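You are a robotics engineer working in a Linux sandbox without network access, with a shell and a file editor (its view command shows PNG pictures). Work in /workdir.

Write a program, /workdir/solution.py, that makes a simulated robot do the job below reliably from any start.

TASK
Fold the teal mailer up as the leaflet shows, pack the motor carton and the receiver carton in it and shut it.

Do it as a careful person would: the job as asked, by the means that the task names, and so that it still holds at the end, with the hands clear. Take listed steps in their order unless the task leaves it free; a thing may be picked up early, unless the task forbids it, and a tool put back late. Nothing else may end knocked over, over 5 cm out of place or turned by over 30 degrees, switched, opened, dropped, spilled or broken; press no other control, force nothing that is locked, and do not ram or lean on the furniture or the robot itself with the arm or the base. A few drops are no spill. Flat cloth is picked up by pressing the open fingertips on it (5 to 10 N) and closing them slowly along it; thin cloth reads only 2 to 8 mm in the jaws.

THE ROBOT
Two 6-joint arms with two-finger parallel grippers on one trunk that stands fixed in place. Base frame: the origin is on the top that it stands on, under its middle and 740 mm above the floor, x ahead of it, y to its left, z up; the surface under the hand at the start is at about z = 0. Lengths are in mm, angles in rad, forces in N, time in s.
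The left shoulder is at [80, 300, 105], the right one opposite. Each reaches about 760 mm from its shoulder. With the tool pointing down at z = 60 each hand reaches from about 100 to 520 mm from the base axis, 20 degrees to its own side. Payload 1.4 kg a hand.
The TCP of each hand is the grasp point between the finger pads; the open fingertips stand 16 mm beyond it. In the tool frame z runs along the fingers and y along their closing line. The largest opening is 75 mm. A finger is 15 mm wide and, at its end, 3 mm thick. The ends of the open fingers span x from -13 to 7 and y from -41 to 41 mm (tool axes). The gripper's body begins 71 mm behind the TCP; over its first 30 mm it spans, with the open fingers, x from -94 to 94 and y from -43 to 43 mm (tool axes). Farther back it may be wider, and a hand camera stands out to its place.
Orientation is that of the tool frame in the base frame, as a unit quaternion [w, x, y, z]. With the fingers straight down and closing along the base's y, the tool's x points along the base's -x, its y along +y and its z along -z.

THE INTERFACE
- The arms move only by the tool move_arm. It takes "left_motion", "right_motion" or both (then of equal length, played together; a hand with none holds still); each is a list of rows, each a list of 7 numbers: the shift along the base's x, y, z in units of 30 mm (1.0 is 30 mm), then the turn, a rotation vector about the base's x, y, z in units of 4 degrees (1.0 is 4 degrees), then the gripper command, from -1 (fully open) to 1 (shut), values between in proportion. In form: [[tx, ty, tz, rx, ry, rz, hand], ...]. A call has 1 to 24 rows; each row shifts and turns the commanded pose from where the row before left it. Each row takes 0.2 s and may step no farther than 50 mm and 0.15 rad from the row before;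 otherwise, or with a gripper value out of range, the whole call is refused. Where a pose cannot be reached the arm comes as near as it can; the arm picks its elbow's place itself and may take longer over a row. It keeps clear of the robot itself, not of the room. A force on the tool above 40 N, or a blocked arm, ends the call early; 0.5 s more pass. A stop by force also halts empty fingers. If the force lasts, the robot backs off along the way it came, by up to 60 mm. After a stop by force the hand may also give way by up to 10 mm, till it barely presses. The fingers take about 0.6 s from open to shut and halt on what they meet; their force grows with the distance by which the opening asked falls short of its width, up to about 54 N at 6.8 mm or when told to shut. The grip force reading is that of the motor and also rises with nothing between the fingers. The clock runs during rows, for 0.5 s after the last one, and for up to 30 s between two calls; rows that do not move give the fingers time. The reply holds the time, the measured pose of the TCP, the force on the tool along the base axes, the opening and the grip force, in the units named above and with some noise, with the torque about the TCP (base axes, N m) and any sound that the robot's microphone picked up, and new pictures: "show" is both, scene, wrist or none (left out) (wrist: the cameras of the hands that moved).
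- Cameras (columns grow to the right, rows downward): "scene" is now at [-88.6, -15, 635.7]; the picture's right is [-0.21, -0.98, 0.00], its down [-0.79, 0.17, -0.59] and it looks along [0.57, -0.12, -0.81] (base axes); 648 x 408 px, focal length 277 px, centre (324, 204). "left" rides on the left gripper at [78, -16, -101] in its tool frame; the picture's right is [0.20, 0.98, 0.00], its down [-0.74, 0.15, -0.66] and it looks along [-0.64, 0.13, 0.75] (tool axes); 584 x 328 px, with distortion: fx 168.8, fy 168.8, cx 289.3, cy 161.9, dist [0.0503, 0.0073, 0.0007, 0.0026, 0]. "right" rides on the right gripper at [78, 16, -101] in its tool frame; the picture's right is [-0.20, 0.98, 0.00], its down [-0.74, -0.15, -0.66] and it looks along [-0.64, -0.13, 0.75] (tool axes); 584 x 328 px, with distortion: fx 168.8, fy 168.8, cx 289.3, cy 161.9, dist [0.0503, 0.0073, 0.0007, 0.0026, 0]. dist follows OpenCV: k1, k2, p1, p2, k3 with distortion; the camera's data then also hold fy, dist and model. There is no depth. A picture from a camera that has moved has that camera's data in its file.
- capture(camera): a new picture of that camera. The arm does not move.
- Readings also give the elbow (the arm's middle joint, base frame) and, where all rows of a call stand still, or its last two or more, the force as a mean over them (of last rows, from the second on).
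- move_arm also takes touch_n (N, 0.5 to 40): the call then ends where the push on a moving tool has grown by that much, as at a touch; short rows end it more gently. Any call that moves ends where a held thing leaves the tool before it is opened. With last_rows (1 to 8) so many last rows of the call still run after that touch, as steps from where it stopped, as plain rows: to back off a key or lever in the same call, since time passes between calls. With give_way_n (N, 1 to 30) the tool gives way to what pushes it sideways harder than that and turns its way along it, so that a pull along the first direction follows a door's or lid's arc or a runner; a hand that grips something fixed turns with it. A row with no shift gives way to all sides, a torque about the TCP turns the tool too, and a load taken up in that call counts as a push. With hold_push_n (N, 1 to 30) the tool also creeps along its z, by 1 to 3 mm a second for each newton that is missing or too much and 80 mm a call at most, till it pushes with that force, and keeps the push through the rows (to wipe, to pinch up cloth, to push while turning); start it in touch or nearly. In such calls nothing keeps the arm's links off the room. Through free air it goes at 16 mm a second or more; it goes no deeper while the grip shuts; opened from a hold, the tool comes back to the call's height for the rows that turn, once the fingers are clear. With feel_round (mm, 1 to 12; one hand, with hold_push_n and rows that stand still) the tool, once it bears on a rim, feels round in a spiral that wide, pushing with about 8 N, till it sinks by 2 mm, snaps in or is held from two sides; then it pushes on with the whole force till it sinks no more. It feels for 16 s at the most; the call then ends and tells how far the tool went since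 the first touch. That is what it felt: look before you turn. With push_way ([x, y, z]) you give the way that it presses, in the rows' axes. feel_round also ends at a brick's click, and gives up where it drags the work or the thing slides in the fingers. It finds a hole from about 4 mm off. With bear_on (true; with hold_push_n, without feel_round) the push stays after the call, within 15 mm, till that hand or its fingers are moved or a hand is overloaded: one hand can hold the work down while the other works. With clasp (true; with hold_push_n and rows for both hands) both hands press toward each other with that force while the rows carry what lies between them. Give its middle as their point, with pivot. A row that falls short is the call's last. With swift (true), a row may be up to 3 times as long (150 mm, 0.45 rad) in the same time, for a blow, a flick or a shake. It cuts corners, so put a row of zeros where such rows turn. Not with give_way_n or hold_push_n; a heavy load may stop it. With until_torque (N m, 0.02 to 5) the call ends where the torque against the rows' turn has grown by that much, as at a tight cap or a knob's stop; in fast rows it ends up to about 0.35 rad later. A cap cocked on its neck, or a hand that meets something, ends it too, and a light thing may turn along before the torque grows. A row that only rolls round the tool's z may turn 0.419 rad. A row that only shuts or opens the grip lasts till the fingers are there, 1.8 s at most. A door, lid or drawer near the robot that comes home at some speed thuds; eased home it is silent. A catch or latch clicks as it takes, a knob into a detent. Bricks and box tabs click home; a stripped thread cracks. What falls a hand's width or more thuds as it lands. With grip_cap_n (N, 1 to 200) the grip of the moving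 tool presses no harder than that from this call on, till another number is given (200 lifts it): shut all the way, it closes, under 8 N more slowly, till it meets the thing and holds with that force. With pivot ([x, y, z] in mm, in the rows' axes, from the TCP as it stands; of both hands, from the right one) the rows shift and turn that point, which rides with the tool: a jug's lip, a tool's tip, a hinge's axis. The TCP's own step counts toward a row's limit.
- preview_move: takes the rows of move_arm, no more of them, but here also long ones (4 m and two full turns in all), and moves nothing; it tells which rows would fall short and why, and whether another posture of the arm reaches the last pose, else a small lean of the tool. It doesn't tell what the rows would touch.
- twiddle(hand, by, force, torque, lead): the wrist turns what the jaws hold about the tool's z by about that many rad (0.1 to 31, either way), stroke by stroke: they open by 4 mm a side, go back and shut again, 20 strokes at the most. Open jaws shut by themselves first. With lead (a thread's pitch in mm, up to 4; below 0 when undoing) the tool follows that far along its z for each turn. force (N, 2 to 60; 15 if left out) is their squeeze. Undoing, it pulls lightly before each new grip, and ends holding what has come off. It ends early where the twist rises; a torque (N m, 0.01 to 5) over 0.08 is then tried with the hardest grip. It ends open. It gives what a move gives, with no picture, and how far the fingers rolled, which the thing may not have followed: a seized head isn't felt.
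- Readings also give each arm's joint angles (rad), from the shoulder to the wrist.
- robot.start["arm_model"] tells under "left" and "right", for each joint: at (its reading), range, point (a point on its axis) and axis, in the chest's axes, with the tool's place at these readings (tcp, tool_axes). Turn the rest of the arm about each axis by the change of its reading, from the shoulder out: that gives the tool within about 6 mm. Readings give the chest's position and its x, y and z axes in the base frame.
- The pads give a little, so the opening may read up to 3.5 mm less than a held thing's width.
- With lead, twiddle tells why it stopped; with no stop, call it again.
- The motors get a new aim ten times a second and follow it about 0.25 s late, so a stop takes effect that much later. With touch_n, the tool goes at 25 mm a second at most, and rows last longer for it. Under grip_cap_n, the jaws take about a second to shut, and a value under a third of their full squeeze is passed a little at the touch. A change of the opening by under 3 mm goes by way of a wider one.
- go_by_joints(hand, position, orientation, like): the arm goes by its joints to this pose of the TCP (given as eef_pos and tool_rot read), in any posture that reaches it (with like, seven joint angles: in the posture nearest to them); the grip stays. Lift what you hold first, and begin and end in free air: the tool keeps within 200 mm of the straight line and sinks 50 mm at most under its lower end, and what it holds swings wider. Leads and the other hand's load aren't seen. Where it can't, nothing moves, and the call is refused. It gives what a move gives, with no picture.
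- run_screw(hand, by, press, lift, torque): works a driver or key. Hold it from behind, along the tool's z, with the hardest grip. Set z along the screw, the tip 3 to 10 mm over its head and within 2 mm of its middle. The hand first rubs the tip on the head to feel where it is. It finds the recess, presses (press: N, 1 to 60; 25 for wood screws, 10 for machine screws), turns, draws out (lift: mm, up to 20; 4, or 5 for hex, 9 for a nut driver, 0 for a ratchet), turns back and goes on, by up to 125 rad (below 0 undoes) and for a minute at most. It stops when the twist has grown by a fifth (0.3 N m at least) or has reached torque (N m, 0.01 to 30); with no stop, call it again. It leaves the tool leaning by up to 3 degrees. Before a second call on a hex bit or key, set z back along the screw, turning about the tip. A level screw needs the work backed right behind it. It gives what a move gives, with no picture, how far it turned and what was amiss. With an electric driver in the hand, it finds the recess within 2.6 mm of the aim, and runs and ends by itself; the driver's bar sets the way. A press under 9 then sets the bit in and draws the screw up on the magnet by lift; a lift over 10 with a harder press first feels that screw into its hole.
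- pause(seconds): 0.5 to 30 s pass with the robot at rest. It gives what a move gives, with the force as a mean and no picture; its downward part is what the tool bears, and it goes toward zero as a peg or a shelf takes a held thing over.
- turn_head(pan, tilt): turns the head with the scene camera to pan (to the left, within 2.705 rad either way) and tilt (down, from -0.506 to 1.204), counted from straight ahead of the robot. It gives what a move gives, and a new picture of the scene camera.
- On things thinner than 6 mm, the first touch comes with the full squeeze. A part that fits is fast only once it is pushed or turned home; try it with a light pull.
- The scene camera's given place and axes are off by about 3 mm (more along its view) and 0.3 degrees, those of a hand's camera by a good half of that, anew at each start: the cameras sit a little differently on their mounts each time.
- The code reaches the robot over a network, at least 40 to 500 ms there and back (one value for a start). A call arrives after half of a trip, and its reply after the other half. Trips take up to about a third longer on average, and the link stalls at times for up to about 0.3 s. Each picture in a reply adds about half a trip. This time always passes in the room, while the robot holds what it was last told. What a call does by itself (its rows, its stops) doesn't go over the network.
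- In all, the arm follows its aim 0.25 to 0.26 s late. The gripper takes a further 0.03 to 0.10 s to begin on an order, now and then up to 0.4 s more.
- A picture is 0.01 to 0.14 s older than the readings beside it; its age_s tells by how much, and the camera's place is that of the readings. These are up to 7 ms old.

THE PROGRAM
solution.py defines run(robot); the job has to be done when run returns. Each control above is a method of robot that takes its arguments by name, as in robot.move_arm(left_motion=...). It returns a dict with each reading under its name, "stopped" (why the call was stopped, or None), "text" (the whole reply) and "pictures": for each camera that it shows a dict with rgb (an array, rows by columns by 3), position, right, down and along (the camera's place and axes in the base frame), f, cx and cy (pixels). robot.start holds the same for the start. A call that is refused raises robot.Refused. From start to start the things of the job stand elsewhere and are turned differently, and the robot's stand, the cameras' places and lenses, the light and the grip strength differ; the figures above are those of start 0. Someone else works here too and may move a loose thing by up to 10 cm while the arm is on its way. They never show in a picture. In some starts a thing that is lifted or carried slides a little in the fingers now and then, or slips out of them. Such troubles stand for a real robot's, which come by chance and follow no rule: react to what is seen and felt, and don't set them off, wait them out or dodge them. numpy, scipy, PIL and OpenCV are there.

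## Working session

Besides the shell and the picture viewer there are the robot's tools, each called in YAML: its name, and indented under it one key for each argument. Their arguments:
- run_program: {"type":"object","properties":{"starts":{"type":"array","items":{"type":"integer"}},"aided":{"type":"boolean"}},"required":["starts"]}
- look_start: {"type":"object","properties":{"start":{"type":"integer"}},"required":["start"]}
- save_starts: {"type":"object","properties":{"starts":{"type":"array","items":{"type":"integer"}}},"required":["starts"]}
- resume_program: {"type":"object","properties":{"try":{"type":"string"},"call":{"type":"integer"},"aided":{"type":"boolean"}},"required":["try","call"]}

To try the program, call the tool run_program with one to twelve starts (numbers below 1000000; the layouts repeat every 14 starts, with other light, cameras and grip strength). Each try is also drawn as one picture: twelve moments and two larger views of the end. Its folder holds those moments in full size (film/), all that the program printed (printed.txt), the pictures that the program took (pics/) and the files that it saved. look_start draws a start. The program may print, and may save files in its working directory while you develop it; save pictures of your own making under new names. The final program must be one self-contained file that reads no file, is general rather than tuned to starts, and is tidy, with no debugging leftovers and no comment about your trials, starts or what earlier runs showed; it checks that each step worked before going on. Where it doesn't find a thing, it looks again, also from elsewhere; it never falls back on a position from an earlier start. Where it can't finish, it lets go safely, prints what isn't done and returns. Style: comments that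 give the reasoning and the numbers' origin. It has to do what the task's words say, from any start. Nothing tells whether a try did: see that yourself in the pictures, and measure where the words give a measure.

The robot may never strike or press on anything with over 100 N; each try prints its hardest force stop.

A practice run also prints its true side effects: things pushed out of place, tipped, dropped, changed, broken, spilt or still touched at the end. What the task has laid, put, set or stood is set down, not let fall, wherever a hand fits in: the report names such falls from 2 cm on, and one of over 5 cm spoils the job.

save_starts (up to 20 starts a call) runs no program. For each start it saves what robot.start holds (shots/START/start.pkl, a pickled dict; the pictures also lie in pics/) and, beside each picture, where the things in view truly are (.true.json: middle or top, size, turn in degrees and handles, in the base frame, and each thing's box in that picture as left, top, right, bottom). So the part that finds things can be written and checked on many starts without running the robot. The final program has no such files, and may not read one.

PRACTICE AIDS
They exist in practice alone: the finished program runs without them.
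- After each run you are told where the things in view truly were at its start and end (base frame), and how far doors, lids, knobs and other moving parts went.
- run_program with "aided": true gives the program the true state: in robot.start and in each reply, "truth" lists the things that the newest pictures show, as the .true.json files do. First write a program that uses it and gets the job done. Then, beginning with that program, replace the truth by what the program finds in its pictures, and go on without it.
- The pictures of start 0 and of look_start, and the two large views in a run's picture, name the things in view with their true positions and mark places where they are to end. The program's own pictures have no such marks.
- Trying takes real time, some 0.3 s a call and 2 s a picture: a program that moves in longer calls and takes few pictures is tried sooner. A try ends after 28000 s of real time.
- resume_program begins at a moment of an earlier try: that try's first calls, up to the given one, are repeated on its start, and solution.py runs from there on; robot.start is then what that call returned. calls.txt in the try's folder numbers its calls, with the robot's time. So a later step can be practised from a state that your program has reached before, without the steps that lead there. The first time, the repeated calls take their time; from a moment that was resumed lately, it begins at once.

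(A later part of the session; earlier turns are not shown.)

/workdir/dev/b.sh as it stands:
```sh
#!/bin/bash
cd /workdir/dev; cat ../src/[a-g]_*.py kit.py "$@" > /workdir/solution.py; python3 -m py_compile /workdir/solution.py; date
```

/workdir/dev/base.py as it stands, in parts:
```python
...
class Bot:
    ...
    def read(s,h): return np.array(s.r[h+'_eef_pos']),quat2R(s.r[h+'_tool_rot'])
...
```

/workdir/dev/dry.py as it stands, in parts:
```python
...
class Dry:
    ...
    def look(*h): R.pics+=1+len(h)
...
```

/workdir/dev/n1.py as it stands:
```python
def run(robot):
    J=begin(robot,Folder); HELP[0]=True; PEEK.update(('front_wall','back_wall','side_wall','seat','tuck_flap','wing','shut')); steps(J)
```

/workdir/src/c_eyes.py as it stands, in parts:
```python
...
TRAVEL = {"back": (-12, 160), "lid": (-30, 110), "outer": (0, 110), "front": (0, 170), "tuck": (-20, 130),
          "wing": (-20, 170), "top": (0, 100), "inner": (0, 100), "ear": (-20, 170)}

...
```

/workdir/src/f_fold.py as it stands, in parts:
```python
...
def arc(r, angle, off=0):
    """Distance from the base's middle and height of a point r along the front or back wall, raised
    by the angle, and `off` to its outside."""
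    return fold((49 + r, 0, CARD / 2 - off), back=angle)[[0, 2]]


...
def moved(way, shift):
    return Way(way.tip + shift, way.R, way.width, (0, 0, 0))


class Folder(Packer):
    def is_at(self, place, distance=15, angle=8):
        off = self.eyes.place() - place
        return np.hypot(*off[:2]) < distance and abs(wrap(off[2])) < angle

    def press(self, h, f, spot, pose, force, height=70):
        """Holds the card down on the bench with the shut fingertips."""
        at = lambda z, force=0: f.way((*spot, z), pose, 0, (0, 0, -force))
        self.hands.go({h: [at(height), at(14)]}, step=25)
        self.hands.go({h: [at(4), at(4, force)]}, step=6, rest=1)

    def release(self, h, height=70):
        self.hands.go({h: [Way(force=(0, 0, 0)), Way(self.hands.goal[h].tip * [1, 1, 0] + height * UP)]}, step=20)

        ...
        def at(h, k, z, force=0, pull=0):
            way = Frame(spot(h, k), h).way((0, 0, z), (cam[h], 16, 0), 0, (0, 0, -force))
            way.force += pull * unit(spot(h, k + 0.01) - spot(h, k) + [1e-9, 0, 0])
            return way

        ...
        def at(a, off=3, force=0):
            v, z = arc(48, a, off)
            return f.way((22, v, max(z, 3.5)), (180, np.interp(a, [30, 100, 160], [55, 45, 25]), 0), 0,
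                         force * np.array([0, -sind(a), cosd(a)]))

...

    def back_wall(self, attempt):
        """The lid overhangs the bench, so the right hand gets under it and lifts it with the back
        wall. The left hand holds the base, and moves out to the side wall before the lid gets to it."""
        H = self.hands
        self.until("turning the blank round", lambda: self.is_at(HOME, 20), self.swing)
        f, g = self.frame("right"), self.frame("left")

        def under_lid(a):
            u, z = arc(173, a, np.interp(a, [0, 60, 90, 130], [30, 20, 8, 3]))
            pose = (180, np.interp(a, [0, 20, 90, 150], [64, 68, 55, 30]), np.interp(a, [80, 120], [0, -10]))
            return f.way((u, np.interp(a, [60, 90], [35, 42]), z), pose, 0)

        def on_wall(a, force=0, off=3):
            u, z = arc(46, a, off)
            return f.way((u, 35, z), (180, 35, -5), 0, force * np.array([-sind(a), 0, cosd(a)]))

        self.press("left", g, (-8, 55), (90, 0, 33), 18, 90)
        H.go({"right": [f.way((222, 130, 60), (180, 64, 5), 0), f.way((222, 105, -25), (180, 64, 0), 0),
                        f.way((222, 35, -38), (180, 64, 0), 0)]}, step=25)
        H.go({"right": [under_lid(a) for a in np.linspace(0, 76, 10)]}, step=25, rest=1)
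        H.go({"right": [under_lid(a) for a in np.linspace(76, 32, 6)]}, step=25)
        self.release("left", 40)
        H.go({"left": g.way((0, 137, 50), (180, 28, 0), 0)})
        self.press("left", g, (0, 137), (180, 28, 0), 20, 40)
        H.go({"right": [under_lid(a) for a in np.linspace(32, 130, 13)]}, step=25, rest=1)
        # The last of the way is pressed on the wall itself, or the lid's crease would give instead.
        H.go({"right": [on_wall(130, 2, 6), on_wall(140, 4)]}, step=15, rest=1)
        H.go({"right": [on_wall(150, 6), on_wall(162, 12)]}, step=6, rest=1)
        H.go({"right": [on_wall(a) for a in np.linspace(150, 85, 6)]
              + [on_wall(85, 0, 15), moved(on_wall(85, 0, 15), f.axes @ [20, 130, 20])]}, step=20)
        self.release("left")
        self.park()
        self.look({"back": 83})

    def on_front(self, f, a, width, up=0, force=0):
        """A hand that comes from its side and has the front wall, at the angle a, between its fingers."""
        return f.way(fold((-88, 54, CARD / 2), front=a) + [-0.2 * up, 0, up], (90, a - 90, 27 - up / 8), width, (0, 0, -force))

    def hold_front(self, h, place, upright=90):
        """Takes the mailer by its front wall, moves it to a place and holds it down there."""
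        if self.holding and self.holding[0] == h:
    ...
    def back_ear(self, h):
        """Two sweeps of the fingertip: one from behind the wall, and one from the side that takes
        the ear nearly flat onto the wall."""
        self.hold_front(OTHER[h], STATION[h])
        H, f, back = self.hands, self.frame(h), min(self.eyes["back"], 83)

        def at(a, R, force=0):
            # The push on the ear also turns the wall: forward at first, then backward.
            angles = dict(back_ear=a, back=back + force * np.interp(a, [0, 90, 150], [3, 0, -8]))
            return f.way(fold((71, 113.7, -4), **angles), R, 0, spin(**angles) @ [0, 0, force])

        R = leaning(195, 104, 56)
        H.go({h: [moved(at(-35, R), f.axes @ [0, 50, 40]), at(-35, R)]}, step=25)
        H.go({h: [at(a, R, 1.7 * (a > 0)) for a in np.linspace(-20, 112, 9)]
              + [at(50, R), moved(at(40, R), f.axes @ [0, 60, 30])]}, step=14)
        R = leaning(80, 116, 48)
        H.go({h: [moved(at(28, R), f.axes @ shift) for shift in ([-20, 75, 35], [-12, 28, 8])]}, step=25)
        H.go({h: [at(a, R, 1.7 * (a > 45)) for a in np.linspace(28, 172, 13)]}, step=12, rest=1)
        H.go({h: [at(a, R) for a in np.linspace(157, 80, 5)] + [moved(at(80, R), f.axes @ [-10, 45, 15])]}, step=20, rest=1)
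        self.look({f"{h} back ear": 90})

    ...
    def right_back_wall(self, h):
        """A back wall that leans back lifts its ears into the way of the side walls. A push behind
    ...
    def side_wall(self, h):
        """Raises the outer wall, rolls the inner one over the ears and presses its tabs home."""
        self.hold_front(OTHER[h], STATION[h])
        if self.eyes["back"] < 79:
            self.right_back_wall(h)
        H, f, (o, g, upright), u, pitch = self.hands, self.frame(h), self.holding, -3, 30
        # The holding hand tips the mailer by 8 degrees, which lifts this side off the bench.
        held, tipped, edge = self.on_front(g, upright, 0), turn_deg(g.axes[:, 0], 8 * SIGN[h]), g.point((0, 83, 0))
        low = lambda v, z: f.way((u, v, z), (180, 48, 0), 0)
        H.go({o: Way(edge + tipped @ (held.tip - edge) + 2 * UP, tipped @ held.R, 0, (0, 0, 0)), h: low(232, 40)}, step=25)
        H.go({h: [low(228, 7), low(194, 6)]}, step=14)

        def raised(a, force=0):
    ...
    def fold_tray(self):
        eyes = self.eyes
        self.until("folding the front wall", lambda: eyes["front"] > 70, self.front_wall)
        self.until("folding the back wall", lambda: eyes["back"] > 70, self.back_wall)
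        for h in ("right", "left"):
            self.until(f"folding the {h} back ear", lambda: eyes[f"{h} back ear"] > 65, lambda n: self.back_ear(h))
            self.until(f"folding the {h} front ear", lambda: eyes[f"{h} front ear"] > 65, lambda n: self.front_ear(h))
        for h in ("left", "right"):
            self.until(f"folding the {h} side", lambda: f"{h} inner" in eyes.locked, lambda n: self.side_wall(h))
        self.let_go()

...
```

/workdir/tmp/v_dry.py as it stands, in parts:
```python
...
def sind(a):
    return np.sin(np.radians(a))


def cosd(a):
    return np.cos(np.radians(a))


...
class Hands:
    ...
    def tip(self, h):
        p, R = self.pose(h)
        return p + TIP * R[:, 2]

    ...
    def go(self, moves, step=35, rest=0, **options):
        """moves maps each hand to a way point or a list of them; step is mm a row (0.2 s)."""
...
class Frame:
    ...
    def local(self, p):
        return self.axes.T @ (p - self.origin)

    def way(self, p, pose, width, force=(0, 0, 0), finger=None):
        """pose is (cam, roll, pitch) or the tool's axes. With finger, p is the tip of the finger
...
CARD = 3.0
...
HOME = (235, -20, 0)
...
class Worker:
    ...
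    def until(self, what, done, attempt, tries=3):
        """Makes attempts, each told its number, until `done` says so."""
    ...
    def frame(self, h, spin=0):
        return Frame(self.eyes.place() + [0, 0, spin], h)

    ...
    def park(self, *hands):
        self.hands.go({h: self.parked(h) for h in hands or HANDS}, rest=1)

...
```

```bash
cd /workdir; python3 - <<'EOF'
import re
p='src/f_fold.py'; s=open(p).read()
a=s.index('    def back_wall(self, attempt):'); b=s.index('    def on_front(')
new='''    def back_wall(self, attempt):
        """The lid overhangs the bench, so the right hand gets under it and lifts it with the back
        wall. The left hand holds the base, and moves out to the side wall before the lid gets to it."""
        H, start = self.hands, self.eyes["back"] - 15
        self.until("turning the blank round", lambda: self.is_at(HOME, 20), self.swing)
        f, g = self.frame("right"), self.frame("left")

        def under_lid(a):
            u, z = arc(173, a, np.interp(a, [0, 60, 90, 130], [30, 20, 8, 3]))
            pose = (180, np.interp(a, [0, 20, 90, 150], [64, 68, 55, 30]), np.interp(a, [80, 120], [0, -10]))
            return f.way((u, np.interp(a, [60, 90], [35, 42]), z), pose, 0)

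        def on_wall(a, force=0, off=3):
            (u, z), push = arc(52, a, off), 165 if force > 5 else a
            return f.way((u, 20, z), (180, np.interp(a, [120, 130, 146], [35, 32, 15]), -5), 0,
                         force * np.array([-sind(push), 0, cosd(push)]))

        if start < 15:
            start = 32
            self.press("left", g, (-8, 55), (90, 0, 33), 18, 90)
            H.go({"right": [f.way((222, 130, 60), (180, 64, 5), 0), f.way((222, 105, -25), (180, 64, 0), 0),
                            f.way((222, 35, -38), (180, 64, 0), 0)]}, step=25)
            H.go({"right": [under_lid(a) for a in np.linspace(0, 76, 10)]}, step=25, rest=1)
            H.go({"right": [under_lid(a) for a in np.linspace(76, start, 6)]}, step=25)
            self.release("left", 40)
        else:
            H.go({"right": [moved(under_lid(start), f.axes @ [0, out, 0]) for out in (130, 0)]}, step=25)
        H.go({"left": g.way((0, 137, 50), (180, 28, 0), 0)})
        self.press("left", g, (0, 137), (180, 28, 0), 20, 40)
        H.go({"right": [under_lid(a) for a in np.linspace(start, 130, 13)]}, step=25, rest=1)
        # The last of the way is pressed on the wall itself, or the lid's crease would give instead.
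        # The ears bear on the side walls by then, and their creases yield by a degree or two a second.
        H.go({"right": [on_wall(130, 2, 6), on_wall(138, 4)]}, step=15, rest=1)
        H.go({"right": [on_wall(143, 10), on_wall(147, 18)]}, step=6, rest=1)
        for force in range(19, 27):
            u, _, z = f.local(H.tip("right"))
            if np.degrees(np.arctan2(z - CARD / 2, u - 49)) > 154 + 4 * attempt:
                break
            H.go({"right": on_wall(149, force)}, rest=2)
        H.go({"right": [on_wall(a) for a in np.linspace(146, 85, 6)]
              + [on_wall(85, 0, 15), moved(on_wall(85, 0, 15), f.axes @ [20, 145, 20])]}, step=20)
        self.release("left")
        self.park()
        self.look({"back": 85, "left back ear": -20, "right back ear": -20})

'''
s=s[:a]+new+s[b:]
s=s.replace('''        H, f, back = self.hands, self.frame(h), min(self.eyes["back"], 83)
''','''        H, f, back = self.hands, self.frame(h), min(self.eyes["back"], 86)
''')
s=s.replace('''        H.go({h: [moved(at(-35, R), f.axes @ [0, 50, 40]), at(-35, R)]}, step=25)
        H.go({h: [at(a, R, 1.7 * (a > 0)) for a in np.linspace(-20, 112, 9)]''','''        H.go({h: [moved(at(-45, R), f.axes @ [0, 50, 40]), at(-45, R)]}, step=25)
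        H.go({h: [at(a, R, 1.7 * (a > -10)) for a in np.linspace(-30, 112, 10)]''')
s=s.replace('''        if self.eyes["back"] < 79:
            self.right_back_wall(h)''','''        if self.eyes["back"] < 84:
            self.right_back_wall(h)''')
s=s.replace('lambda: eyes["back"] > 70, self.back_wall)','lambda: eyes["back"] > 81.5, self.back_wall)')
open(p,'w').write(s)
p='src/c_eyes.py'; s=open(p).read()
s=s.replace('"ear": (-20, 170)','"ear": (-45, 170)')
open(p,'w').write(s)
EOF
cat dev/v.sh; cat dev/dry.py | head -60; dev/b.sh n1.py; time dev/v.sh dry.py 6 | tail -30
```

```text
#!/bin/bash
cd /workdir/dev; f=$1; shift; cat ../src/[a-g]_*.py vkit.py $f > ../tmp/v_$f; python3 ../tmp/v_$f "$@"
import inspect
class Dry:
    class Refused(Exception): pass
    def __init__(s,n):
        s.start=pickle.load(open(f'/workdir/shots/{n}/start.pkl','rb')); s.T=truth_of(n); s.t=0; s.calls=0; s.G={}; s.pics=0
    def turn_head(s,**k): return {}
    def move_arm(s,**k):
        H=J.hands; r=dict(text='click',stopped=None,pictures={}); s.calls+=1
        Q={h:H.joints(h) for h in HANDS}; P={h:H.command[h] for h in HANDS}; W={h:H.width(h) for h in HANDS}
        n=len(k.get('left_motion') or k['right_motion']); s.t+=0.2*n+0.8
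        name=[f for f in inspect.stack() if f.function not in('move_arm','send','go','<lambda>','park','press','release')][0]; key=f'{name.function}:{name.lineno}'
        for i in range(n):
            for h in HANDS:
                if h+'_motion' in k:
                    row=np.array(k[h+'_motion'][i]); assert np.isfinite(row).all() and abs(row[6])<=1
                    P[h]=(P[h][0]+30*row[:3],turn(np.radians(4*row[3:6]))@P[h][1]); Q[h]=H.model[h].solve(*P[h],Q[h])[0]; W[h]=(1-row[6])*37.5
            B={h:body(H.model[h],Q[h],W[h]) for h in HANDS}; g={}
            g['hands']=min(cdist(a,b).min()-ra-rb for a,ra in B['left'].values() for b,rb in B['right'].values())
            for h in HANDS:
                if h+'_motion' not in k: continue
                for nm,(p,rr) in B[h].items():
                    nm=nm if isinstance(nm,str) else 'finger'
                    g[h[0]+' '+nm+'/wall']=WALL-p[:,1].max()-rr; g[h[0]+' '+nm+'/post']=min(cdist(p,q).min()-rr-rq for q,rq in POST.values())
                    if nm not in("column","upper arm","elbow","forearm"):
                        for o in("column","upper arm"): g[f'{h[0]} {nm}/{o}']=cdist(p,B[h][o][0]).min()-rr-B[h][o][1]
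                        if nm!='finger' and (p[:,0]<420).any(): g[f'{h[0]} {nm}/table']=p[p[:,0]<420,2].min()-rr+8
            a=min(g,key=g.get)
            if g[a]<s.G.get(key,(22,))[0]: s.G[key]=(round(g[a]),a)
        for h in HANDS:
            x,y,z,w=Rotation.from_matrix(P[h][1]).as_quat(); q=np.zeros(7); q[JOINTS]=Q[h]
            if W[h] in(37,39) or abs(W[h]-37)<.01 or abs(W[h]-39)<.01: W[h]+=6
            r.update({h+'_eef_pos':P[h][0],h+'_tool_rot':[w,x,y,z],h+'_joint angles':q,h+'_width':W[h]})
        if 'show' in k: r['pictures']=s.start['pictures']; s.pics+=2
        return r
def unreach(s,h,goal,miss,q):
    name=[f for f in inspect.stack() if f.function not in('unreach','plan','go','<dictcomp>','<lambda>','park','press','release')][0]; key=f'{name.function}:{name.lineno} reach'
    a=s.arm[h]; j=np.minimum(q-a.limits[:,0],a.limits[:,1]-q).argmin()+1
    if -miss<s.robot.G.get(key,(-8,))[0]: s.robot.G[key]=(-round(miss),f'{h} J{j}')
Hands.out_of_reach=unreach
for n in sys.argv[1:]:
    R=Dry(n); J=Folder(R); E=J.eyes; T=R.T; C={c:dict(x=T[c+' carton']['centre'][0],y=T[c+' carton']['centre'][1],yaw=T[c+' carton']['yaw']) for c in CARTONS}; IN=set()
    E.state.update(true_place(T)); E.find_blank=lambda:1; E.calibrate=lambda v:True
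    def look(*h): R.pics+=1+len(h)
    E.look=look; E.find_carton=lambda n,c:dict(C[n]); E.check_carton=lambda n,c,h:c; E.shows_inside=lambda n,c:n in IN
    def wrap_(name,fn):
        old=getattr(J,name)
        def new(*a): r=old(*a); fn(*a); return r
        setattr(J,name,new)
    def stroke(goal,old=J.stroke):
        p=E.place(); off=goal-p; old(goal); d=off[:2]/max(1,abs(wrap(off[2]))/45); E.state['x']+=.9*d[0]; E.state['y']+=.9*d[1]; print('stroke',p,end=' ')
    J.stroke=stroke
    wrap_('flick',lambda:E.state.update(front=14)); wrap_('right_back_wall',lambda *a:E.state.update(back=82)); wrap_('back_ear',lambda *a:E.state.update(back=70))
    def put(h,name,way):
        p=way.tip-0.4*np.degrees(np.arcsin(way.R[2,0]*-1))*way.R[:,0]*[1,1,0]; C[name].update(x=p[0],y=p[1],yaw=np.degrees(np.arctan2(way.R[1,0],way.R[0,0])))
        if abs(p[1])<100: IN.add(name)
    wrap_('set_down',put)
    def slid(h,name,c): p=np.array([c['x'],c['y']]); p=p+100*unit([240,170*SIGN[h]]-p); C[name].update(x=p[0],y=p[1]); print('slid',end=' ')
    wrap_('slide_out',slid)
    for f in (J.wake,J.clear_bench,J.fold_tray,J.pack_all,J.close_lid): f()
    print('\n',n,'t',round(R.t),'calls',R.calls,'pics',R.pics,{k:v for k,v in R.G.items() if len(sys.argv)==2 or k.split(':')[0] in('stroke','pick','shelve','slide_out','pack','set_down','wake','lower','clear_bench','calibrate')})
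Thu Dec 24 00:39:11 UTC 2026
stroke [ 260.4  -82.9 -171.2] stroke [254.1 -65.3 132.8] 
 6 t 592 calls 232 pics 102 {'calibrate:948': (22, 'l elbow/wall'), 'calibrate:950': (21, 'l elbow/wall'), 'front_wall:1199': (19, 'r camera/upper arm'), 'front_wall:1201': (8, 'l rail/table'), 'front_wall:1211': (17, 'r rail/table'), 'front_wall:1212': (22, 'r rail/table'), 'front_wall:1216': (14, 'l rail/table'), 'swing:1225': (19, 'hands'), 'back_wall:1253': (12, 'r camera/table'), 'hold_front:1288': (14, 'l elbow/wall'), 'let_go:1303': (10, 'l elbow/wall'), 'hold_front:1293': (11, 'r camera/column'), 'side_wall:1368': (14, 'r camera/column'), 'side_wall:1376': (8, 'r camera/column'), 'side_wall:1396': (17, 'hands'), 'seat:1405': (18, 'hands'), 'seat:1407': (21, 'hands'), 'seat:1409': (21, 'hands'), 'seat:1414': (21, 'hands'), 'seat:1415': (18, 'l elbow/wall'), 'let_go:1302': (17, 'r camera/column'), 'pack:1085': (20, 'l elbow/wall'), 'wing:1491': (16, 'l elbow/wall'), 'wing:1492': (17, 'l elbow/wall'), 'wing:1493': (18, 'l elbow/wall'), 'wing:1494': (10, 'l camera/column')}
real	0m13.422s
user	0m13.372s
sys	0m0.200s
```

run_program:
  starts: [1,6,8,2]
  aided: true

```text
start 1: the program ran to its end; ended at 291 s after 134 calls; force stops 0; side effects: spares box front is still touched; picture: runs/066_start1/film.png
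truly, at the start (base frame, mm): teal mailer middle [231.0, -61.0, 2.0], turned 87.0 degrees; motor carton middle [257.0, -393.0, 10.0], turned 126.0 degrees; teal mailer inside top [227.0, -60.0, 3.0], turned 87.0 degrees; receiver carton middle [197.0, 214.0, 9.0], turned -83.0 degrees; new propeller middle [242.0, -585.0, 17.0], turned 90.0 degrees; propeller block middle [242.0, -585.0, 9.0], turned 90.0 degrees; scrap tray middle [102.0, -570.0, 11.0], turned 90.0 degrees; teal mailer right inner wall middle [239.0, 120.0, 2.0], turned to -0.0 degrees (shut 90.0, open 0.0); teal mailer right wall top middle [238.0, 87.0, 2.0], turned to -0.0 degrees (shut 90.0, open 0.0); teal mailer right front ear middle [313.0, 37.0, 2.0], turned to -0.0 degrees (shut 90.0, open 0.0); teal mailer left inner wall middle [223.0, -241.0, 2.0], turned to -0.0 degrees (shut 90.0, open 0.0); wire guard middle [137.0, -800.0, 93.0], turned 90.0 degrees; cracked propeller middle [137.0, -800.0, 67.0], turned 90.0 degrees; teal mailer right outer wall middle [236.0, 53.0, 2.0], turned to -0.0 degrees (shut 90.0, open 0.0); teal mailer left wall top middle [224.0, -208.0, 2.0], turned to -0.0 degrees (shut 90.0, open 0.0); teal mailer left outer wall middle [226.0, -175.0, 2.0], turned to -0.0 degrees (shut 90.0, open 0.0)
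truly, at the end (base frame, mm): teal mailer middle [258.0, -22.0, 2.0], turned -77.0 degrees; motor carton middle [257.0, -393.0, 10.0], turned 126.0 degrees; teal mailer inside top [262.0, -21.0, 3.0], turned -77.0 degrees; receiver carton middle [250.0, 289.0, 9.0], turned 50.0 degrees; teal mailer left front ear middle [185.0, 65.0, 30.0], turned to -8.5 degrees (shut 90.0, open 0.0); teal mailer right wall top middle [290.0, -166.0, 2.0], turned to 0.1 degrees (shut 90.0, open 0.0); teal mailer right outer wall middle [283.0, -133.0, 2.0], turned to 0.0 degrees (shut 90.0, open 0.0); teal mailer right inner wall middle [297.0, -198.0, 2.0], turned to 0.0 degrees (shut 90.0, open 0.0); teal mailer front wall middle [210.0, -33.0, 32.0], turned to 89.7 degrees (shut 90.0, open 0.0); teal mailer right front ear middle [229.0, -132.0, 31.0], turned to -8.5 degrees (shut 90.0, open 0.0); teal mailer right back ear middle [344.0, -103.0, 27.0], turned to -31.1 degrees (shut 90.0, open 0.0); teal mailer left outer wall middle [233.0, 89.0, 2.0], turned to 0.2 degrees (shut 90.0, open 0.0); teal mailer right lid wing middle [351.0, -98.0, 107.0], turned to 0.0 degrees (shut 90.0, open 0.0); teal mailer left wall top middle [226.0, 122.0, 2.0], turned to 1.1 degrees (shut 90.0, open 0.0); teal mailer left back ear middle [301.0, 88.0, 27.0], turned to -31.1 degrees (shut 90.0, open 0.0); teal mailer back wall middle [313.0, -10.0, 32.0], turned to 76.6 degrees (shut 90.0, open 0.0)
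truly, parts that move: teal mailer right inner wall turns from 90 (shut) to 0 (open) degrees: -0 at the start, -0 to 0.1 on the way, 0 at the end; teal mailer right wall top turns from 90 (shut) to 0 (open) degrees: -0 at the start, -0 to 0.1 on the way, 0.1 at the end; teal mailer right front ear turns from 90 (shut) to 0 (open) degrees: -0 at the start, -21.8 to 0.1 on the way, -8.5 at the end; teal mailer left inner wall turns from 90 (shut) to 0 (open) degrees: -0 at the start, -0 to -0 on the way, -0 at the end; teal mailer right outer wall turns from 90 (shut) to 0 (open) degrees: -0 at the start, -0 to 1 on the way, 0 at the end; teal mailer left wall top turns from 90 (shut) to 0 (open) degrees: -0 at the start, -0 to 1.3 on the way, 1.1 at the end; teal mailer left outer wall turns from 90 (shut) to 0 (open) degrees: -0 at the start, -0.1 to 0.9 on the way, 0.2 at the end; teal mailer left back ear turns from 90 (shut) to 0 (open) degrees: 0 at the start, -57.8 to 0.3 on the way, -31.1 at the end
^^^^^^^^^^^^^^^^^^^^^^^^^^^^^^^^^^^^^^^^^^^^^^^^^^^^^^^^^^^^^^^^^^^^^^^
  File "solution.py", line 1599, in new
    fn(s,*a,**k); return old(s,*a,**k)
                         ~~~^^^^^^^^^^
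  File "solution.py", line 867, in until
    raise GiveUp(what)
<run_path>.GiveUp: folding the right back ear

start 6: the program ran to its end; ended at 353 s after 135 calls; force stops 0; side effects: spares box front is still touched; picture: runs/066_start6/film.png
truly, at the start (base frame, mm): teal mailer middle [261.0, -83.0, 2.0], turned 99.0 degrees; motor carton middle [277.0, -357.0, 10.0], turned -53.0 degrees; teal mailer inside top [257.0, -84.0, 3.0], turned 99.0 degrees; receiver carton middle [250.0, 218.0, 9.0], turned -4.0 degrees; teal mailer left inner wall middle [288.0, -262.0, 2.0], turned to -0.0 degrees (shut 90.0, open 0.0); teal mailer left front ear middle [353.0, -171.0, 2.0], turned to -0.0 degrees (shut 90.0, open 0.0); teal mailer left wall top middle [283.0, -229.0, 2.0], turned to -0.0 degrees (shut 90.0, open 0.0); teal mailer left outer wall middle [278.0, -196.0, 2.0], turned to -0.0 degrees (shut 90.0, open 0.0); teal mailer left back ear middle [199.0, -195.0, 2.0], turned to 0.0 degrees (shut 90.0, open 0.0); teal mailer front wall middle [339.0, -71.0, 2.0], turned to 0.0 degrees (shut 90.0, open 0.0); teal mailer right inner wall middle [233.0, 96.0, 2.0], turned to -0.0 degrees (shut 90.0, open 0.0); teal mailer right front ear middle [322.0, 29.0, 2.0], turned to -0.0 degrees (shut 90.0, open 0.0); teal mailer right wall top middle [238.0, 63.0, 2.0], turned to -0.0 degrees (shut 90.0, open 0.0); teal mailer left lid wing middle [120.0, -200.0, 2.0], turned to 0.0 degrees (shut 90.0, open 0.0); teal mailer back wall middle [182.0, -95.0, 2.0], turned to -0.0 degrees (shut 90.0, open 0.0); teal mailer right outer wall middle [243.0, 30.0, 2.0], turned to -0.0 degrees (shut 90.0, open 0.0)
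truly, at the end (base frame, mm): teal mailer middle [256.0, -18.0, 2.0], turned -78.0 degrees; motor carton middle [277.0, -357.0, 10.0], turned -53.0 degrees; teal mailer inside top [260.0, -17.0, 3.0], turned -78.0 degrees; receiver carton middle [250.0, 289.0, 9.0], turned 50.0 degrees; teal mailer left front ear middle [183.0, 69.0, 30.0], turned to -10.1 degrees (shut 90.0, open 0.0); teal mailer right wall top middle [288.0, -163.0, 2.0], turned to 0.1 degrees (shut 90.0, open 0.0); teal mailer right inner wall middle [295.0, -195.0, 2.0], turned to -0.0 degrees (shut 90.0, open 0.0); teal mailer right outer wall middle [281.0, -130.0, 2.0], turned to 0.1 degrees (shut 90.0, open 0.0); teal mailer front wall middle [208.0, -29.0, 32.0], turned to 89.8 degrees (shut 90.0, open 0.0); teal mailer right front ear middle [226.0, -128.0, 31.0], turned to -10.1 degrees (shut 90.0, open 0.0); teal mailer right back ear middle [342.0, -100.0, 27.0], turned to -30.7 degrees (shut 90.0, open 0.0); teal mailer left outer wall middle [232.0, 93.0, 2.0], turned to 0.2 degrees (shut 90.0, open 0.0); teal mailer right lid wing middle [347.0, -94.0, 107.0], turned to 0.1 degrees (shut 90.0, open 0.0); teal mailer left wall top middle [224.0, 126.0, 2.0], turned to 1.1 degrees (shut 90.0, open 0.0); teal mailer left back ear middle [300.0, 92.0, 27.0], turned to -31.5 degrees (shut 90.0, open 0.0); teal mailer back wall middle [310.0, -6.0, 31.0], turned to 77.3 degrees (shut 90.0, open 0.0)
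truly, parts that move: teal mailer left inner wall turns from 90 (shut) to 0 (open) degrees: -0 at the start, -0 to -0 on the way, -0 at the end; teal mailer left front ear turns from 90 (shut) to 0 (open) degrees: -0 at the start, -26 to 0.2 on the way, -10.1 at the end; teal mailer left wall top turns from 90 (shut) to 0 (open) degrees: -0 at the start, -0 to 1.2 on the way, 1.1 at the end; teal mailer left outer wall turns from 90 (shut) to 0 (open) degrees: -0 at the start, -0.1 to 0.8 on the way, 0.2 at the end; teal mailer left back ear turns from 90 (shut) to 0 (open) degrees: 0 at the start, -55.5 to 0.3 on the way, -31.5 at the end; teal mailer front wall turns from 90 (shut) to 0 (open) degrees: 0 at the start, 0 to 146.2 on the way, 89.8 at the end; teal mailer right inner wall turns from 90 (shut) to 0 (open) degrees: -0 at the start, -0 to -0 on the way, -0 at the end; teal mailer right front ear turns from 90 (shut) to 0 (open) degrees: -0 at the start, -26 to 0.1 on the way, -10.1 at the end
^^^^^^^^^^^^^^^^^^^^^^^^^^^^^^^^^^^^^^^^^^^^^^^^^^^^^^^^^^^^^^^^^^^^^^^
  File "solution.py", line 1599, in new
    fn(s,*a,**k); return old(s,*a,**k)
                         ~~~^^^^^^^^^^
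  File "solution.py", line 867, in until
    raise GiveUp(what)
<run_path>.GiveUp: folding the right back ear

start 8: the program ran to its end; ended at 381 s after 172 calls; force stops 0; side effects: spares box front is still touched; picture: runs/066_start8/film.png
truly, at the start (base frame, mm): teal mailer middle [206.0, -107.0, 2.0], turned 95.0 degrees; motor carton middle [228.0, -418.0, 10.0], turned 145.0 degrees; teal mailer inside top [202.0, -108.0, 3.0], turned 95.0 degrees; receiver carton middle [1.0, 131.0, 9.0], turned 98.0 degrees; new propeller middle [192.0, -635.0, 17.0], turned 90.0 degrees; propeller block middle [192.0, -635.0, 9.0], turned 90.0 degrees; scrap tray middle [52.0, -620.0, 11.0], turned 90.0 degrees; wire guard middle [87.0, -850.0, 93.0], turned 90.0 degrees; cracked propeller middle [87.0, -850.0, 67.0], turned 90.0 degrees; teal mailer right inner wall middle [190.0, 73.0, 2.0], turned to -0.0 degrees (shut 90.0, open 0.0); teal mailer right front ear middle [275.0, 0.0, 2.0], turned to -0.0 degrees (shut 90.0, open 0.0); teal mailer right wall top middle [193.0, 40.0, 2.0], turned to -0.0 degrees (shut 90.0, open 0.0); teal mailer left inner wall middle [222.0, -287.0, 2.0], turned to -0.0 degrees (shut 90.0, open 0.0); teal mailer right outer wall middle [196.0, 6.0, 2.0], turned to -0.0 degrees (shut 90.0, open 0.0); teal mailer left wall top middle [219.0, -255.0, 2.0], turned to -0.0 degrees (shut 90.0, open 0.0); teal mailer left outer wall middle [216.0, -221.0, 2.0], turned to -0.0 degrees (shut 90.0, open 0.0)
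truly, at the end (base frame, mm): teal mailer middle [260.0, -49.0, 2.0], turned -106.0 degrees; motor carton middle [228.0, -418.0, 10.0], turned 145.0 degrees; teal mailer inside top [264.0, -50.0, 3.0], turned -106.0 degrees; receiver carton middle [247.0, 285.0, 9.0], turned -129.0 degrees; teal mailer right front ear middle [210.0, -121.0, 31.0], turned to 83.5 degrees (shut 90.0, open 0.0); teal mailer left wall top middle [300.0, 93.0, 2.0], turned to 1.1 degrees (shut 90.0, open 0.0); teal mailer left inner wall middle [309.0, 125.0, 3.0], turned to -0.0 degrees (shut 90.0, open 0.0); teal mailer left outer wall middle [291.0, 61.0, 2.0], turned to 0.6 degrees (shut 90.0, open 0.0); teal mailer front wall middle [212.0, -36.0, 32.0], turned to 89.0 degrees (shut 90.0, open 0.0); teal mailer left front ear middle [237.0, 62.0, 30.0], turned to -8.3 degrees (shut 90.0, open 0.0); teal mailer left back ear middle [353.0, 27.0, 25.0], turned to -28.7 degrees (shut 90.0, open 0.0); teal mailer right outer wall middle [229.0, -159.0, 2.0], turned to 0.6 degrees (shut 90.0, open 0.0); teal mailer right back ear middle [276.0, -138.0, 36.0], turned to 87.0 degrees (shut 90.0, open 0.0); teal mailer left lid wing middle [371.0, 17.0, 102.0], turned to 0.2 degrees (shut 90.0, open 0.0); teal mailer right wall top middle [220.0, -192.0, 2.0], turned to 0.0 degrees (shut 90.0, open 0.0); teal mailer back wall middle [318.0, -66.0, 30.0], turned to 68.0 degrees (shut 90.0, open 0.0)
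truly, parts that move: teal mailer right inner wall turns from 90 (shut) to 0 (open) degrees: -0 at the start, -0 to -0 on the way, -0 at the end; teal mailer right front ear turns from 90 (shut) to 0 (open) degrees: -0 at the start, -22.1 to 162.5 on the way, 83.5 at the end; teal mailer right wall top turns from 90 (shut) to 0 (open) degrees: -0 at the start, -0 to -0 on the way, 0 at the end; teal mailer left inner wall turns from 90 (shut) to 0 (open) degrees: -0 at the start, -0 to -0 on the way, -0 at the end; teal mailer right outer wall turns from 90 (shut) to 0 (open) degrees: -0 at the start, -0.2 to 0.7 on the way, 0.6 at the end; teal mailer left wall top turns from 90 (shut) to 0 (open) degrees: -0 at the start, -0 to 1.2 on the way, 1.1 at the end; teal mailer left outer wall turns from 90 (shut) to 0 (open) degrees: -0 at the start, -0.1 to 0.8 on the way, 0.6 at the end; teal mailer left back ear turns from 90 (shut) to 0 (open) degrees: 0 at the start, -56.1 to 0.3 on the way, -28.7 at the end
^^^^^^^^^^^^^^^^^^^^^^^^^^^^^^^^^^^^^^^^^^^^^^^^^^^^^^^^^^^^^^^^^^^^^^^^
  File "solution.py", line 1599, in new
    fn(s,*a,**k); return old(s,*a,**k)
                         ~~~^^^^^^^^^^
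  File "solution.py", line 867, in until
    raise GiveUp(what)
<run_path>.GiveUp: folding the left back ear

start 2: the program ran to its end; ended at 346 s after 154 calls; force stops 0; side effects: spares box front is still touched; picture: runs/066_start2/film.png
truly, at the start (base frame, mm): teal mailer middle [168.0, -101.0, 2.0], turned 112.0 degrees; motor carton middle [224.0, -439.0, 10.0], turned -119.0 degrees; teal mailer inside top [164.0, -103.0, 3.0], turned 112.0 degrees; receiver carton middle [6.0, 126.0, 9.0], turned -68.0 degrees; new propeller middle [192.0, -635.0, 17.0], turned 90.0 degrees; propeller block middle [192.0, -635.0, 9.0], turned 90.0 degrees; scrap tray middle [52.0, -620.0, 11.0], turned 90.0 degrees; wire guard middle [87.0, -850.0, 93.0], turned 90.0 degrees; cracked propeller middle [87.0, -850.0, 67.0], turned 90.0 degrees; teal mailer right front ear middle [201.0, 22.0, 2.0], turned to -0.0 degrees (shut 90.0, open 0.0); teal mailer left inner wall middle [237.0, -268.0, 2.0], turned to -0.0 degrees (shut 90.0, open 0.0); teal mailer right inner wall middle [99.0, 66.0, 2.0], turned to -0.0 degrees (shut 90.0, open 0.0); teal mailer right wall top middle [112.0, 36.0, 2.0], turned to -0.0 degrees (shut 90.0, open 0.0); teal mailer front wall middle [241.0, -71.0, 2.0], turned to 0.0 degrees (shut 90.0, open 0.0); teal mailer right outer wall middle [124.0, 4.0, 2.0], turned to -0.0 degrees (shut 90.0, open 0.0); teal mailer left wall top middle [224.0, -238.0, 2.0], turned to -0.0 degrees (shut 90.0, open 0.0)
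truly, at the end (base frame, mm): teal mailer middle [256.0, -18.0, 2.0], turned -78.0 degrees; motor carton middle [224.0, -439.0, 10.0], turned -119.0 degrees; teal mailer inside top [260.0, -18.0, 3.0], turned -78.0 degrees; receiver carton middle [249.0, 289.0, 9.0], turned 50.0 degrees; teal mailer left front ear middle [184.0, 69.0, 31.0], turned to -8.9 degrees (shut 90.0, open 0.0); teal mailer right wall top middle [287.0, -163.0, 2.0], turned to 0.1 degrees (shut 90.0, open 0.0); teal mailer right outer wall middle [280.0, -130.0, 2.0], turned to 0.2 degrees (shut 90.0, open 0.0); teal mailer right inner wall middle [294.0, -195.0, 2.0], turned to 0.0 degrees (shut 90.0, open 0.0); teal mailer front wall middle [209.0, -29.0, 32.0], turned to 90.6 degrees (shut 90.0, open 0.0); teal mailer right front ear middle [227.0, -128.0, 31.0], turned to -8.9 degrees (shut 90.0, open 0.0); teal mailer right back ear middle [342.0, -100.0, 27.0], turned to -33.1 degrees (shut 90.0, open 0.0); teal mailer left outer wall middle [232.0, 93.0, 2.0], turned to 0.2 degrees (shut 90.0, open 0.0); teal mailer right lid wing middle [347.0, -95.0, 107.0], turned to -0.0 degrees (shut 90.0, open 0.0); teal mailer left wall top middle [225.0, 126.0, 2.0], turned to 1.2 degrees (shut 90.0, open 0.0); teal mailer left back ear middle [301.0, 91.0, 27.0], turned to -32.6 degrees (shut 90.0, open 0.0); teal mailer back wall middle [311.0, -7.0, 31.0], turned to 77.2 degrees (shut 90.0, open 0.0)
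truly, parts that move: teal mailer right front ear turns from 90 (shut) to 0 (open) degrees: -0 at the start, -23.2 to 0.1 on the way, -8.9 at the end; teal mailer left inner wall turns from 90 (shut) to 0 (open) degrees: -0 at the start, -0 to -0 on the way, 0 at the end; teal mailer right inner wall turns from 90 (shut) to 0 (open) degrees: -0 at the start, -0 to 0.1 on the way, 0 at the end; teal mailer right wall top turns from 90 (shut) to 0 (open) degrees: -0 at the start, -0 to 0.1 on the way, 0.1 at the end; teal mailer front wall turns from 90 (shut) to 0 (open) degrees: 0 at the start, 0 to 145.3 on the way, 90.6 at the end; teal mailer right outer wall turns from 90 (shut) to 0 (open) degrees: -0 at the start, -0.3 to 0.2 on the way, 0.2 at the end; teal mailer left wall top turns from 90 (shut) to 0 (open) degrees: -0 at the start, -0 to 1.3 on the way, 1.2 at the end; teal mailer left outer wall turns from 90 (shut) to 0 (open) degrees: -0 at the start, -0.1 to 0.9 on the way, 0.2 at the end
^^^^^^^^^^^^^^^^^^^^^^^^^^^^^^^^^^^^^^^^^^^^^^^^^^^^^^^^^^^^^^^^^^^^^^^
  File "solution.py", line 1599, in new
    fn(s,*a,**k); return old(s,*a,**k)
                         ~~~^^^^^^^^^^
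  File "solution.py", line 867, in until
    raise GiveUp(what)
<run_path>.GiveUp: folding the right back ear
```

```bash
cd /workdir; for s in 1 6 8 2; do echo "--- $s"; sed -n '/folding the back wall/,$p' runs/066_start$s/log.txt | grep -v '^  File\|^    [a-z~^]\|Traceback' | cut -c1-200 | tail -n +6 | head -32; done
```

```text
--- 1
   peek#92 back_wall:1265 [240. -16.   2.] 0 r [10. 20. 43.] F [-2. -1. -5.] w 0.0 back=137 lid=2
   peek#94 back_wall:1266 [240. -16.   2.] 0 r [ 4. 22. 35.] F [ -5.  -1. -20.] w 0.0 back=144 Lbe=-14 Rbe=-14
   peek#96 back_wall:1271 [240. -16.   2.] 0 r [ 1. 24. 31.] F [ -5.  -1. -20.] w 0.0 back=148 Lbe=-24 Rbe=-24
   peek#98 back_wall:1271 [240. -16.   2.] 0 r [-1. 25. 29.] F [ -5.  -1. -19.] w 0.0 Lbe=-32 Rbe=-32
   peek#100 back_wall:1271 [240. -16.   2.] 0 r [-3. 27. 26.] F [ -5.   0. -18.] w 0.0 back=153 front=72 Lbe=-42 Rbe=-42
   peek#102 back_wall:1271 [240. -16.   2.] 0 r [-4. 29. 23.] F [ -5.   1. -18.] w 0.0 back=157 front=62 Lbe=-58 lid=-3 Rbe=-58
#108 t214 back_wall [240. -16.   2.] err [-0.5 -1.  -0.3] tilt 0 Lbe=-31(-3) Rbe=-31(+1)
== #108 t214 real 423 folding the right back ear
  ELBOW 371
#113 t224 hold_front [258. -23.  12.] err [-1.1 -0.4  0.2] tilt 0 back=88(-1) front=89(+2)
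#120 t245 back_ear [258. -22.  12.] err [-1.  -1.7  0.2] tilt 0 back=77(-3) Rwing=0(+3)
#127 t268 back_ear [258. -22.  12.] err [-0.6 -1.4  0.4] tilt 0 
#134 t290 back_ear [258. -22.  13.] err [-0.4 -1.1 -0.5] tilt 0 
         ~^^
                                                                                       ~~~~^^
                         ~~~^^^^^^^^^^
<run_path>.GiveUp: folding the right back ear

END real 589
--- 6
   peek#97 back_wall:1265 [239. -14.   2.] 0 r [ 9. 24. 41.] F [-3. -2. -7.] w 0.0 back=139 Lbe=-5 lid=2 Rbe=-5
   peek#99 back_wall:1266 [239. -14.   2.] 0 r [ 3. 26. 34.] F [ -5.  -1. -19.] w 0.0 back=147 Lbe=-21 Rbe=-21
   peek#101 back_wall:1271 [239. -14.   1.] 0 r [-1. 27. 28.] F [ -5.  -1. -18.] w 0.0 back=151 front=77 Lbe=-35 Rbe=-35
   peek#103 back_wall:1271 [239. -14.   1.] 0 r [-2. 27. 24.] F [ -5.   0. -17.] w 0.0 back=156 front=65 Lbe=-56 lid=-3 Rbe=-56
#109 t261 back_wall [239. -15.   1.] err [0.5 0.3 0.6] tilt 0 Lbe=-32(+5) Rbe=-32(+3)
== #109 t261 real 462 folding the right back ear
  ELBOW 366
#114 t275 hold_front [256. -19.  12.] err [-0.4 -0.3 -0.2] tilt 0 back=89(-2) front=89(+2) Lbe=-32(-1)
#121 t300 back_ear [256. -19.  12.] err [-0.1 -0.8 -0.1] tilt 0 back=77(-2) Rbe=-32(-0)
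#128 t325 back_ear [256. -19.  12.] err [-0.2 -0.4  0.2] tilt 0 
#135 t351 back_ear [256. -18.  12.] err [ 0.1 -0.9  0.5] tilt 0 
         ~^^
                                                                                       ~~~~^^
                         ~~~^^^^^^^^^^
<run_path>.GiveUp: folding the right back ear

END real 709
--- 8
   peek#107 back_wall:1265 [239. -20.   2.] 0 r [10. 19. 42.] F [-3. -1. -5.] w 0.0 back=137 Lbe=-3 lid=2
   peek#109 back_wall:1266 [239. -20.   2.] 0 r [ 5. 21. 35.] F [ -5.  -1. -19.] w 0.0 back=144 Lbe=-14 Rbe=-14
   peek#111 back_wall:1271 [239. -20.   2.] 0 r [ 1. 23. 30.] F [ -5.  -0. -19.] w 0.0 back=148 Lbe=-24 Rbe=-24
   peek#113 back_wall:1271 [239. -20.   2.] 0 r [ 1. 23. 29.] F [ -5.  -0. -19.] w 0.0 Lbe=-31 Rbe=-31
   peek#115 back_wall:1271 [239. -20.   2.] 0 r [-1. 25. 27.] F [ -5.   0. -19.] w 0.0 back=152 front=72 Lbe=-40 Rbe=-40
   peek#117 back_wall:1271 [239. -20.   2.] 0 r [-2. 26. 24.] F [ -5.   1. -18.] w 0.0 back=156 front=65 Lbe=-54 lid=-2 Rbe=-54
#123 t254 back_wall [239. -20.   2.] err [-0.  -0.6 -0.2] tilt 0 Lbe=-28(+1) Rbe=-28(+3) Rfe=-8(+0)
== #123 t254 real 448 folding the right back ear
  ELBOW 376
#128 t263 hold_front [256. -24.  12.] err [-0.5 -0.7 -0. ] tilt 0 back=88(-1) front=90(+1) Lbe=-28(-3)
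#135 t284 back_ear [255. -23.  12.] err [ 0.5 -1.8  0.1] tilt 0 back=76(-2) Rbe=87(+3) Rwing=0(+3)
== #135 t284 real 509 folding the right front ear
#140 t296 front_ear [256. -23.  13.] err [-0.4 -1.2 -0.7] tilt 0 
== #141 t301 real 551 folding the left back ear
#146 t306 let_go [256. -23.  13.] err [-0.6 -0.5 -0.9] tilt 0 Rfe=84(+7)
#151 t315 hold_front [261. -48. -15.] err [-0.6  0.3 -1. ] tilt 0 Rwing=0(-0)
#158 t336 back_ear [260. -49. -16.] err [ 0.1  0.9 -0.1] tilt 0 back=70(-1)
#165 t358 back_ear [260. -49. -16.] err [-0.   0.3 -0.2] tilt 0 
#172 t381 back_ear [260. -49. -16.] err [-0.3  0.  -0.2] tilt 0 
         ~^^
                                                                                       ~~~~^^
                         ~~~^^^^^^^^^^
<run_path>.GiveUp: folding the left back ear

END real 795
--- 2
   peek#112 back_wall:1265 [241. -13.   2.] 0 r [11. 22. 42.] F [-3. -2. -6.] w 0.0 back=138 Lbe=-4 lid=2 Rbe=-4
   peek#114 back_wall:1266 [241. -13.   2.] 0 r [ 6. 19. 34.] F [ -5.  -1. -19.] w 0.0 back=145 Lbe=-15 Rbe=-15
   peek#116 back_wall:1271 [241. -13.   2.] 0 r [ 3. 21. 30.] F [ -5.  -0. -19.] w 0.0 back=148 Lbe=-25 Rbe=-25
   peek#118 back_wall:1271 [241. -13.   2.] 0 r [ 1. 22. 28.] F [ -5.   0. -18.] w 0.0 Lbe=-33 Rbe=-33
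   peek#120 back_wall:1271 [241. -13.   2.] 0 r [ 0. 23. 26.] F [ -5.   1. -18.] w 0.0 back=153 front=71 Lbe=-43 Rbe=-43
   peek#122 back_wall:1271 [241. -13.   2.] 0 r [-1. 24. 23.] F [ -5.   1. -17.] w 0.0 back=158 front=60 Lbe=-60 lid=-3 Rbe=-60
#128 t270 back_wall [241. -13.   2.] err [0.2 0.1 0.3] tilt 0 Lbe=-33(-3) Rbe=-33(+3)
== #128 t270 real 473 folding the right back ear
  ELBOW 377
#133 t279 hold_front [256. -19.  12.] err [-0.5  0.  -0.1] tilt 0 back=90(-2) front=90(+1)
#140 t300 back_ear [256. -19.  12.] err [-0.4 -0.2  0.1] tilt 0 back=79(-1)
#147 t323 back_ear [256. -19.  12.] err [-0.4  0.4  0.1] tilt 0 
#154 t346 back_ear [256. -18.  12.] err [-0.1 -0.5  0.2] tilt 0 
         ~^^
                                                                                       ~~~~^^
                         ~~~^^^^^^^^^^
<run_path>.GiveUp: folding the right back ear

END real 678
```

```bash
cd /workdir; python3 - <<'EOF'
p='src/f_fold.py'; s=open(p).read()
s=s.replace('> 154 + 4 * attempt','> 151.5 + 4 * attempt')
s=s.replace('''        H.go({h: [moved(at(-45, R), f.axes @ [0, 50, 40]), at(-45, R)]}, step=25)
        H.go({h: [at(a, R, 1.7 * (a > -10)) for a in np.linspace(-30, 112, 10)]''','''        H.go({h: [moved(at(-20, R), f.axes @ shift) for shift in ([20, 55, 40], [28, 25, 15], [28, 0, 0])]}, step=25)
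        H.go({h: [at(a, R, 1.7 * (a > -10)) for a in np.linspace(-20, 112, 9)]''')
s=s.replace('(90, a - 90, 27 - up / 8), width, (0, 0, -force))','(90, max(a - 90, -14), 27 - up / 8), width, (0, 0, -force))')
open(p,'w').write(s)
EOF
sed -i "s/PEEK.update((.*)); steps/PEEK.update(('back_wall','right_back_wall','side_wall','seat','tuck_flap','wing','shut')); steps/" dev/n1.py; cat dev/n1.py; dev/b.sh n1.py; dev/v.sh dry.py 6 | tail -1 | tr ',' '\n' | grep -A1 -i 'ear'
```

```text
def run(robot):
    J=begin(robot,Folder); HELP[0]=True; PEEK.update(('back_wall','right_back_wall','side_wall','seat','tuck_flap','wing','shut')); steps(J)
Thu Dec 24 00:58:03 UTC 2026
```

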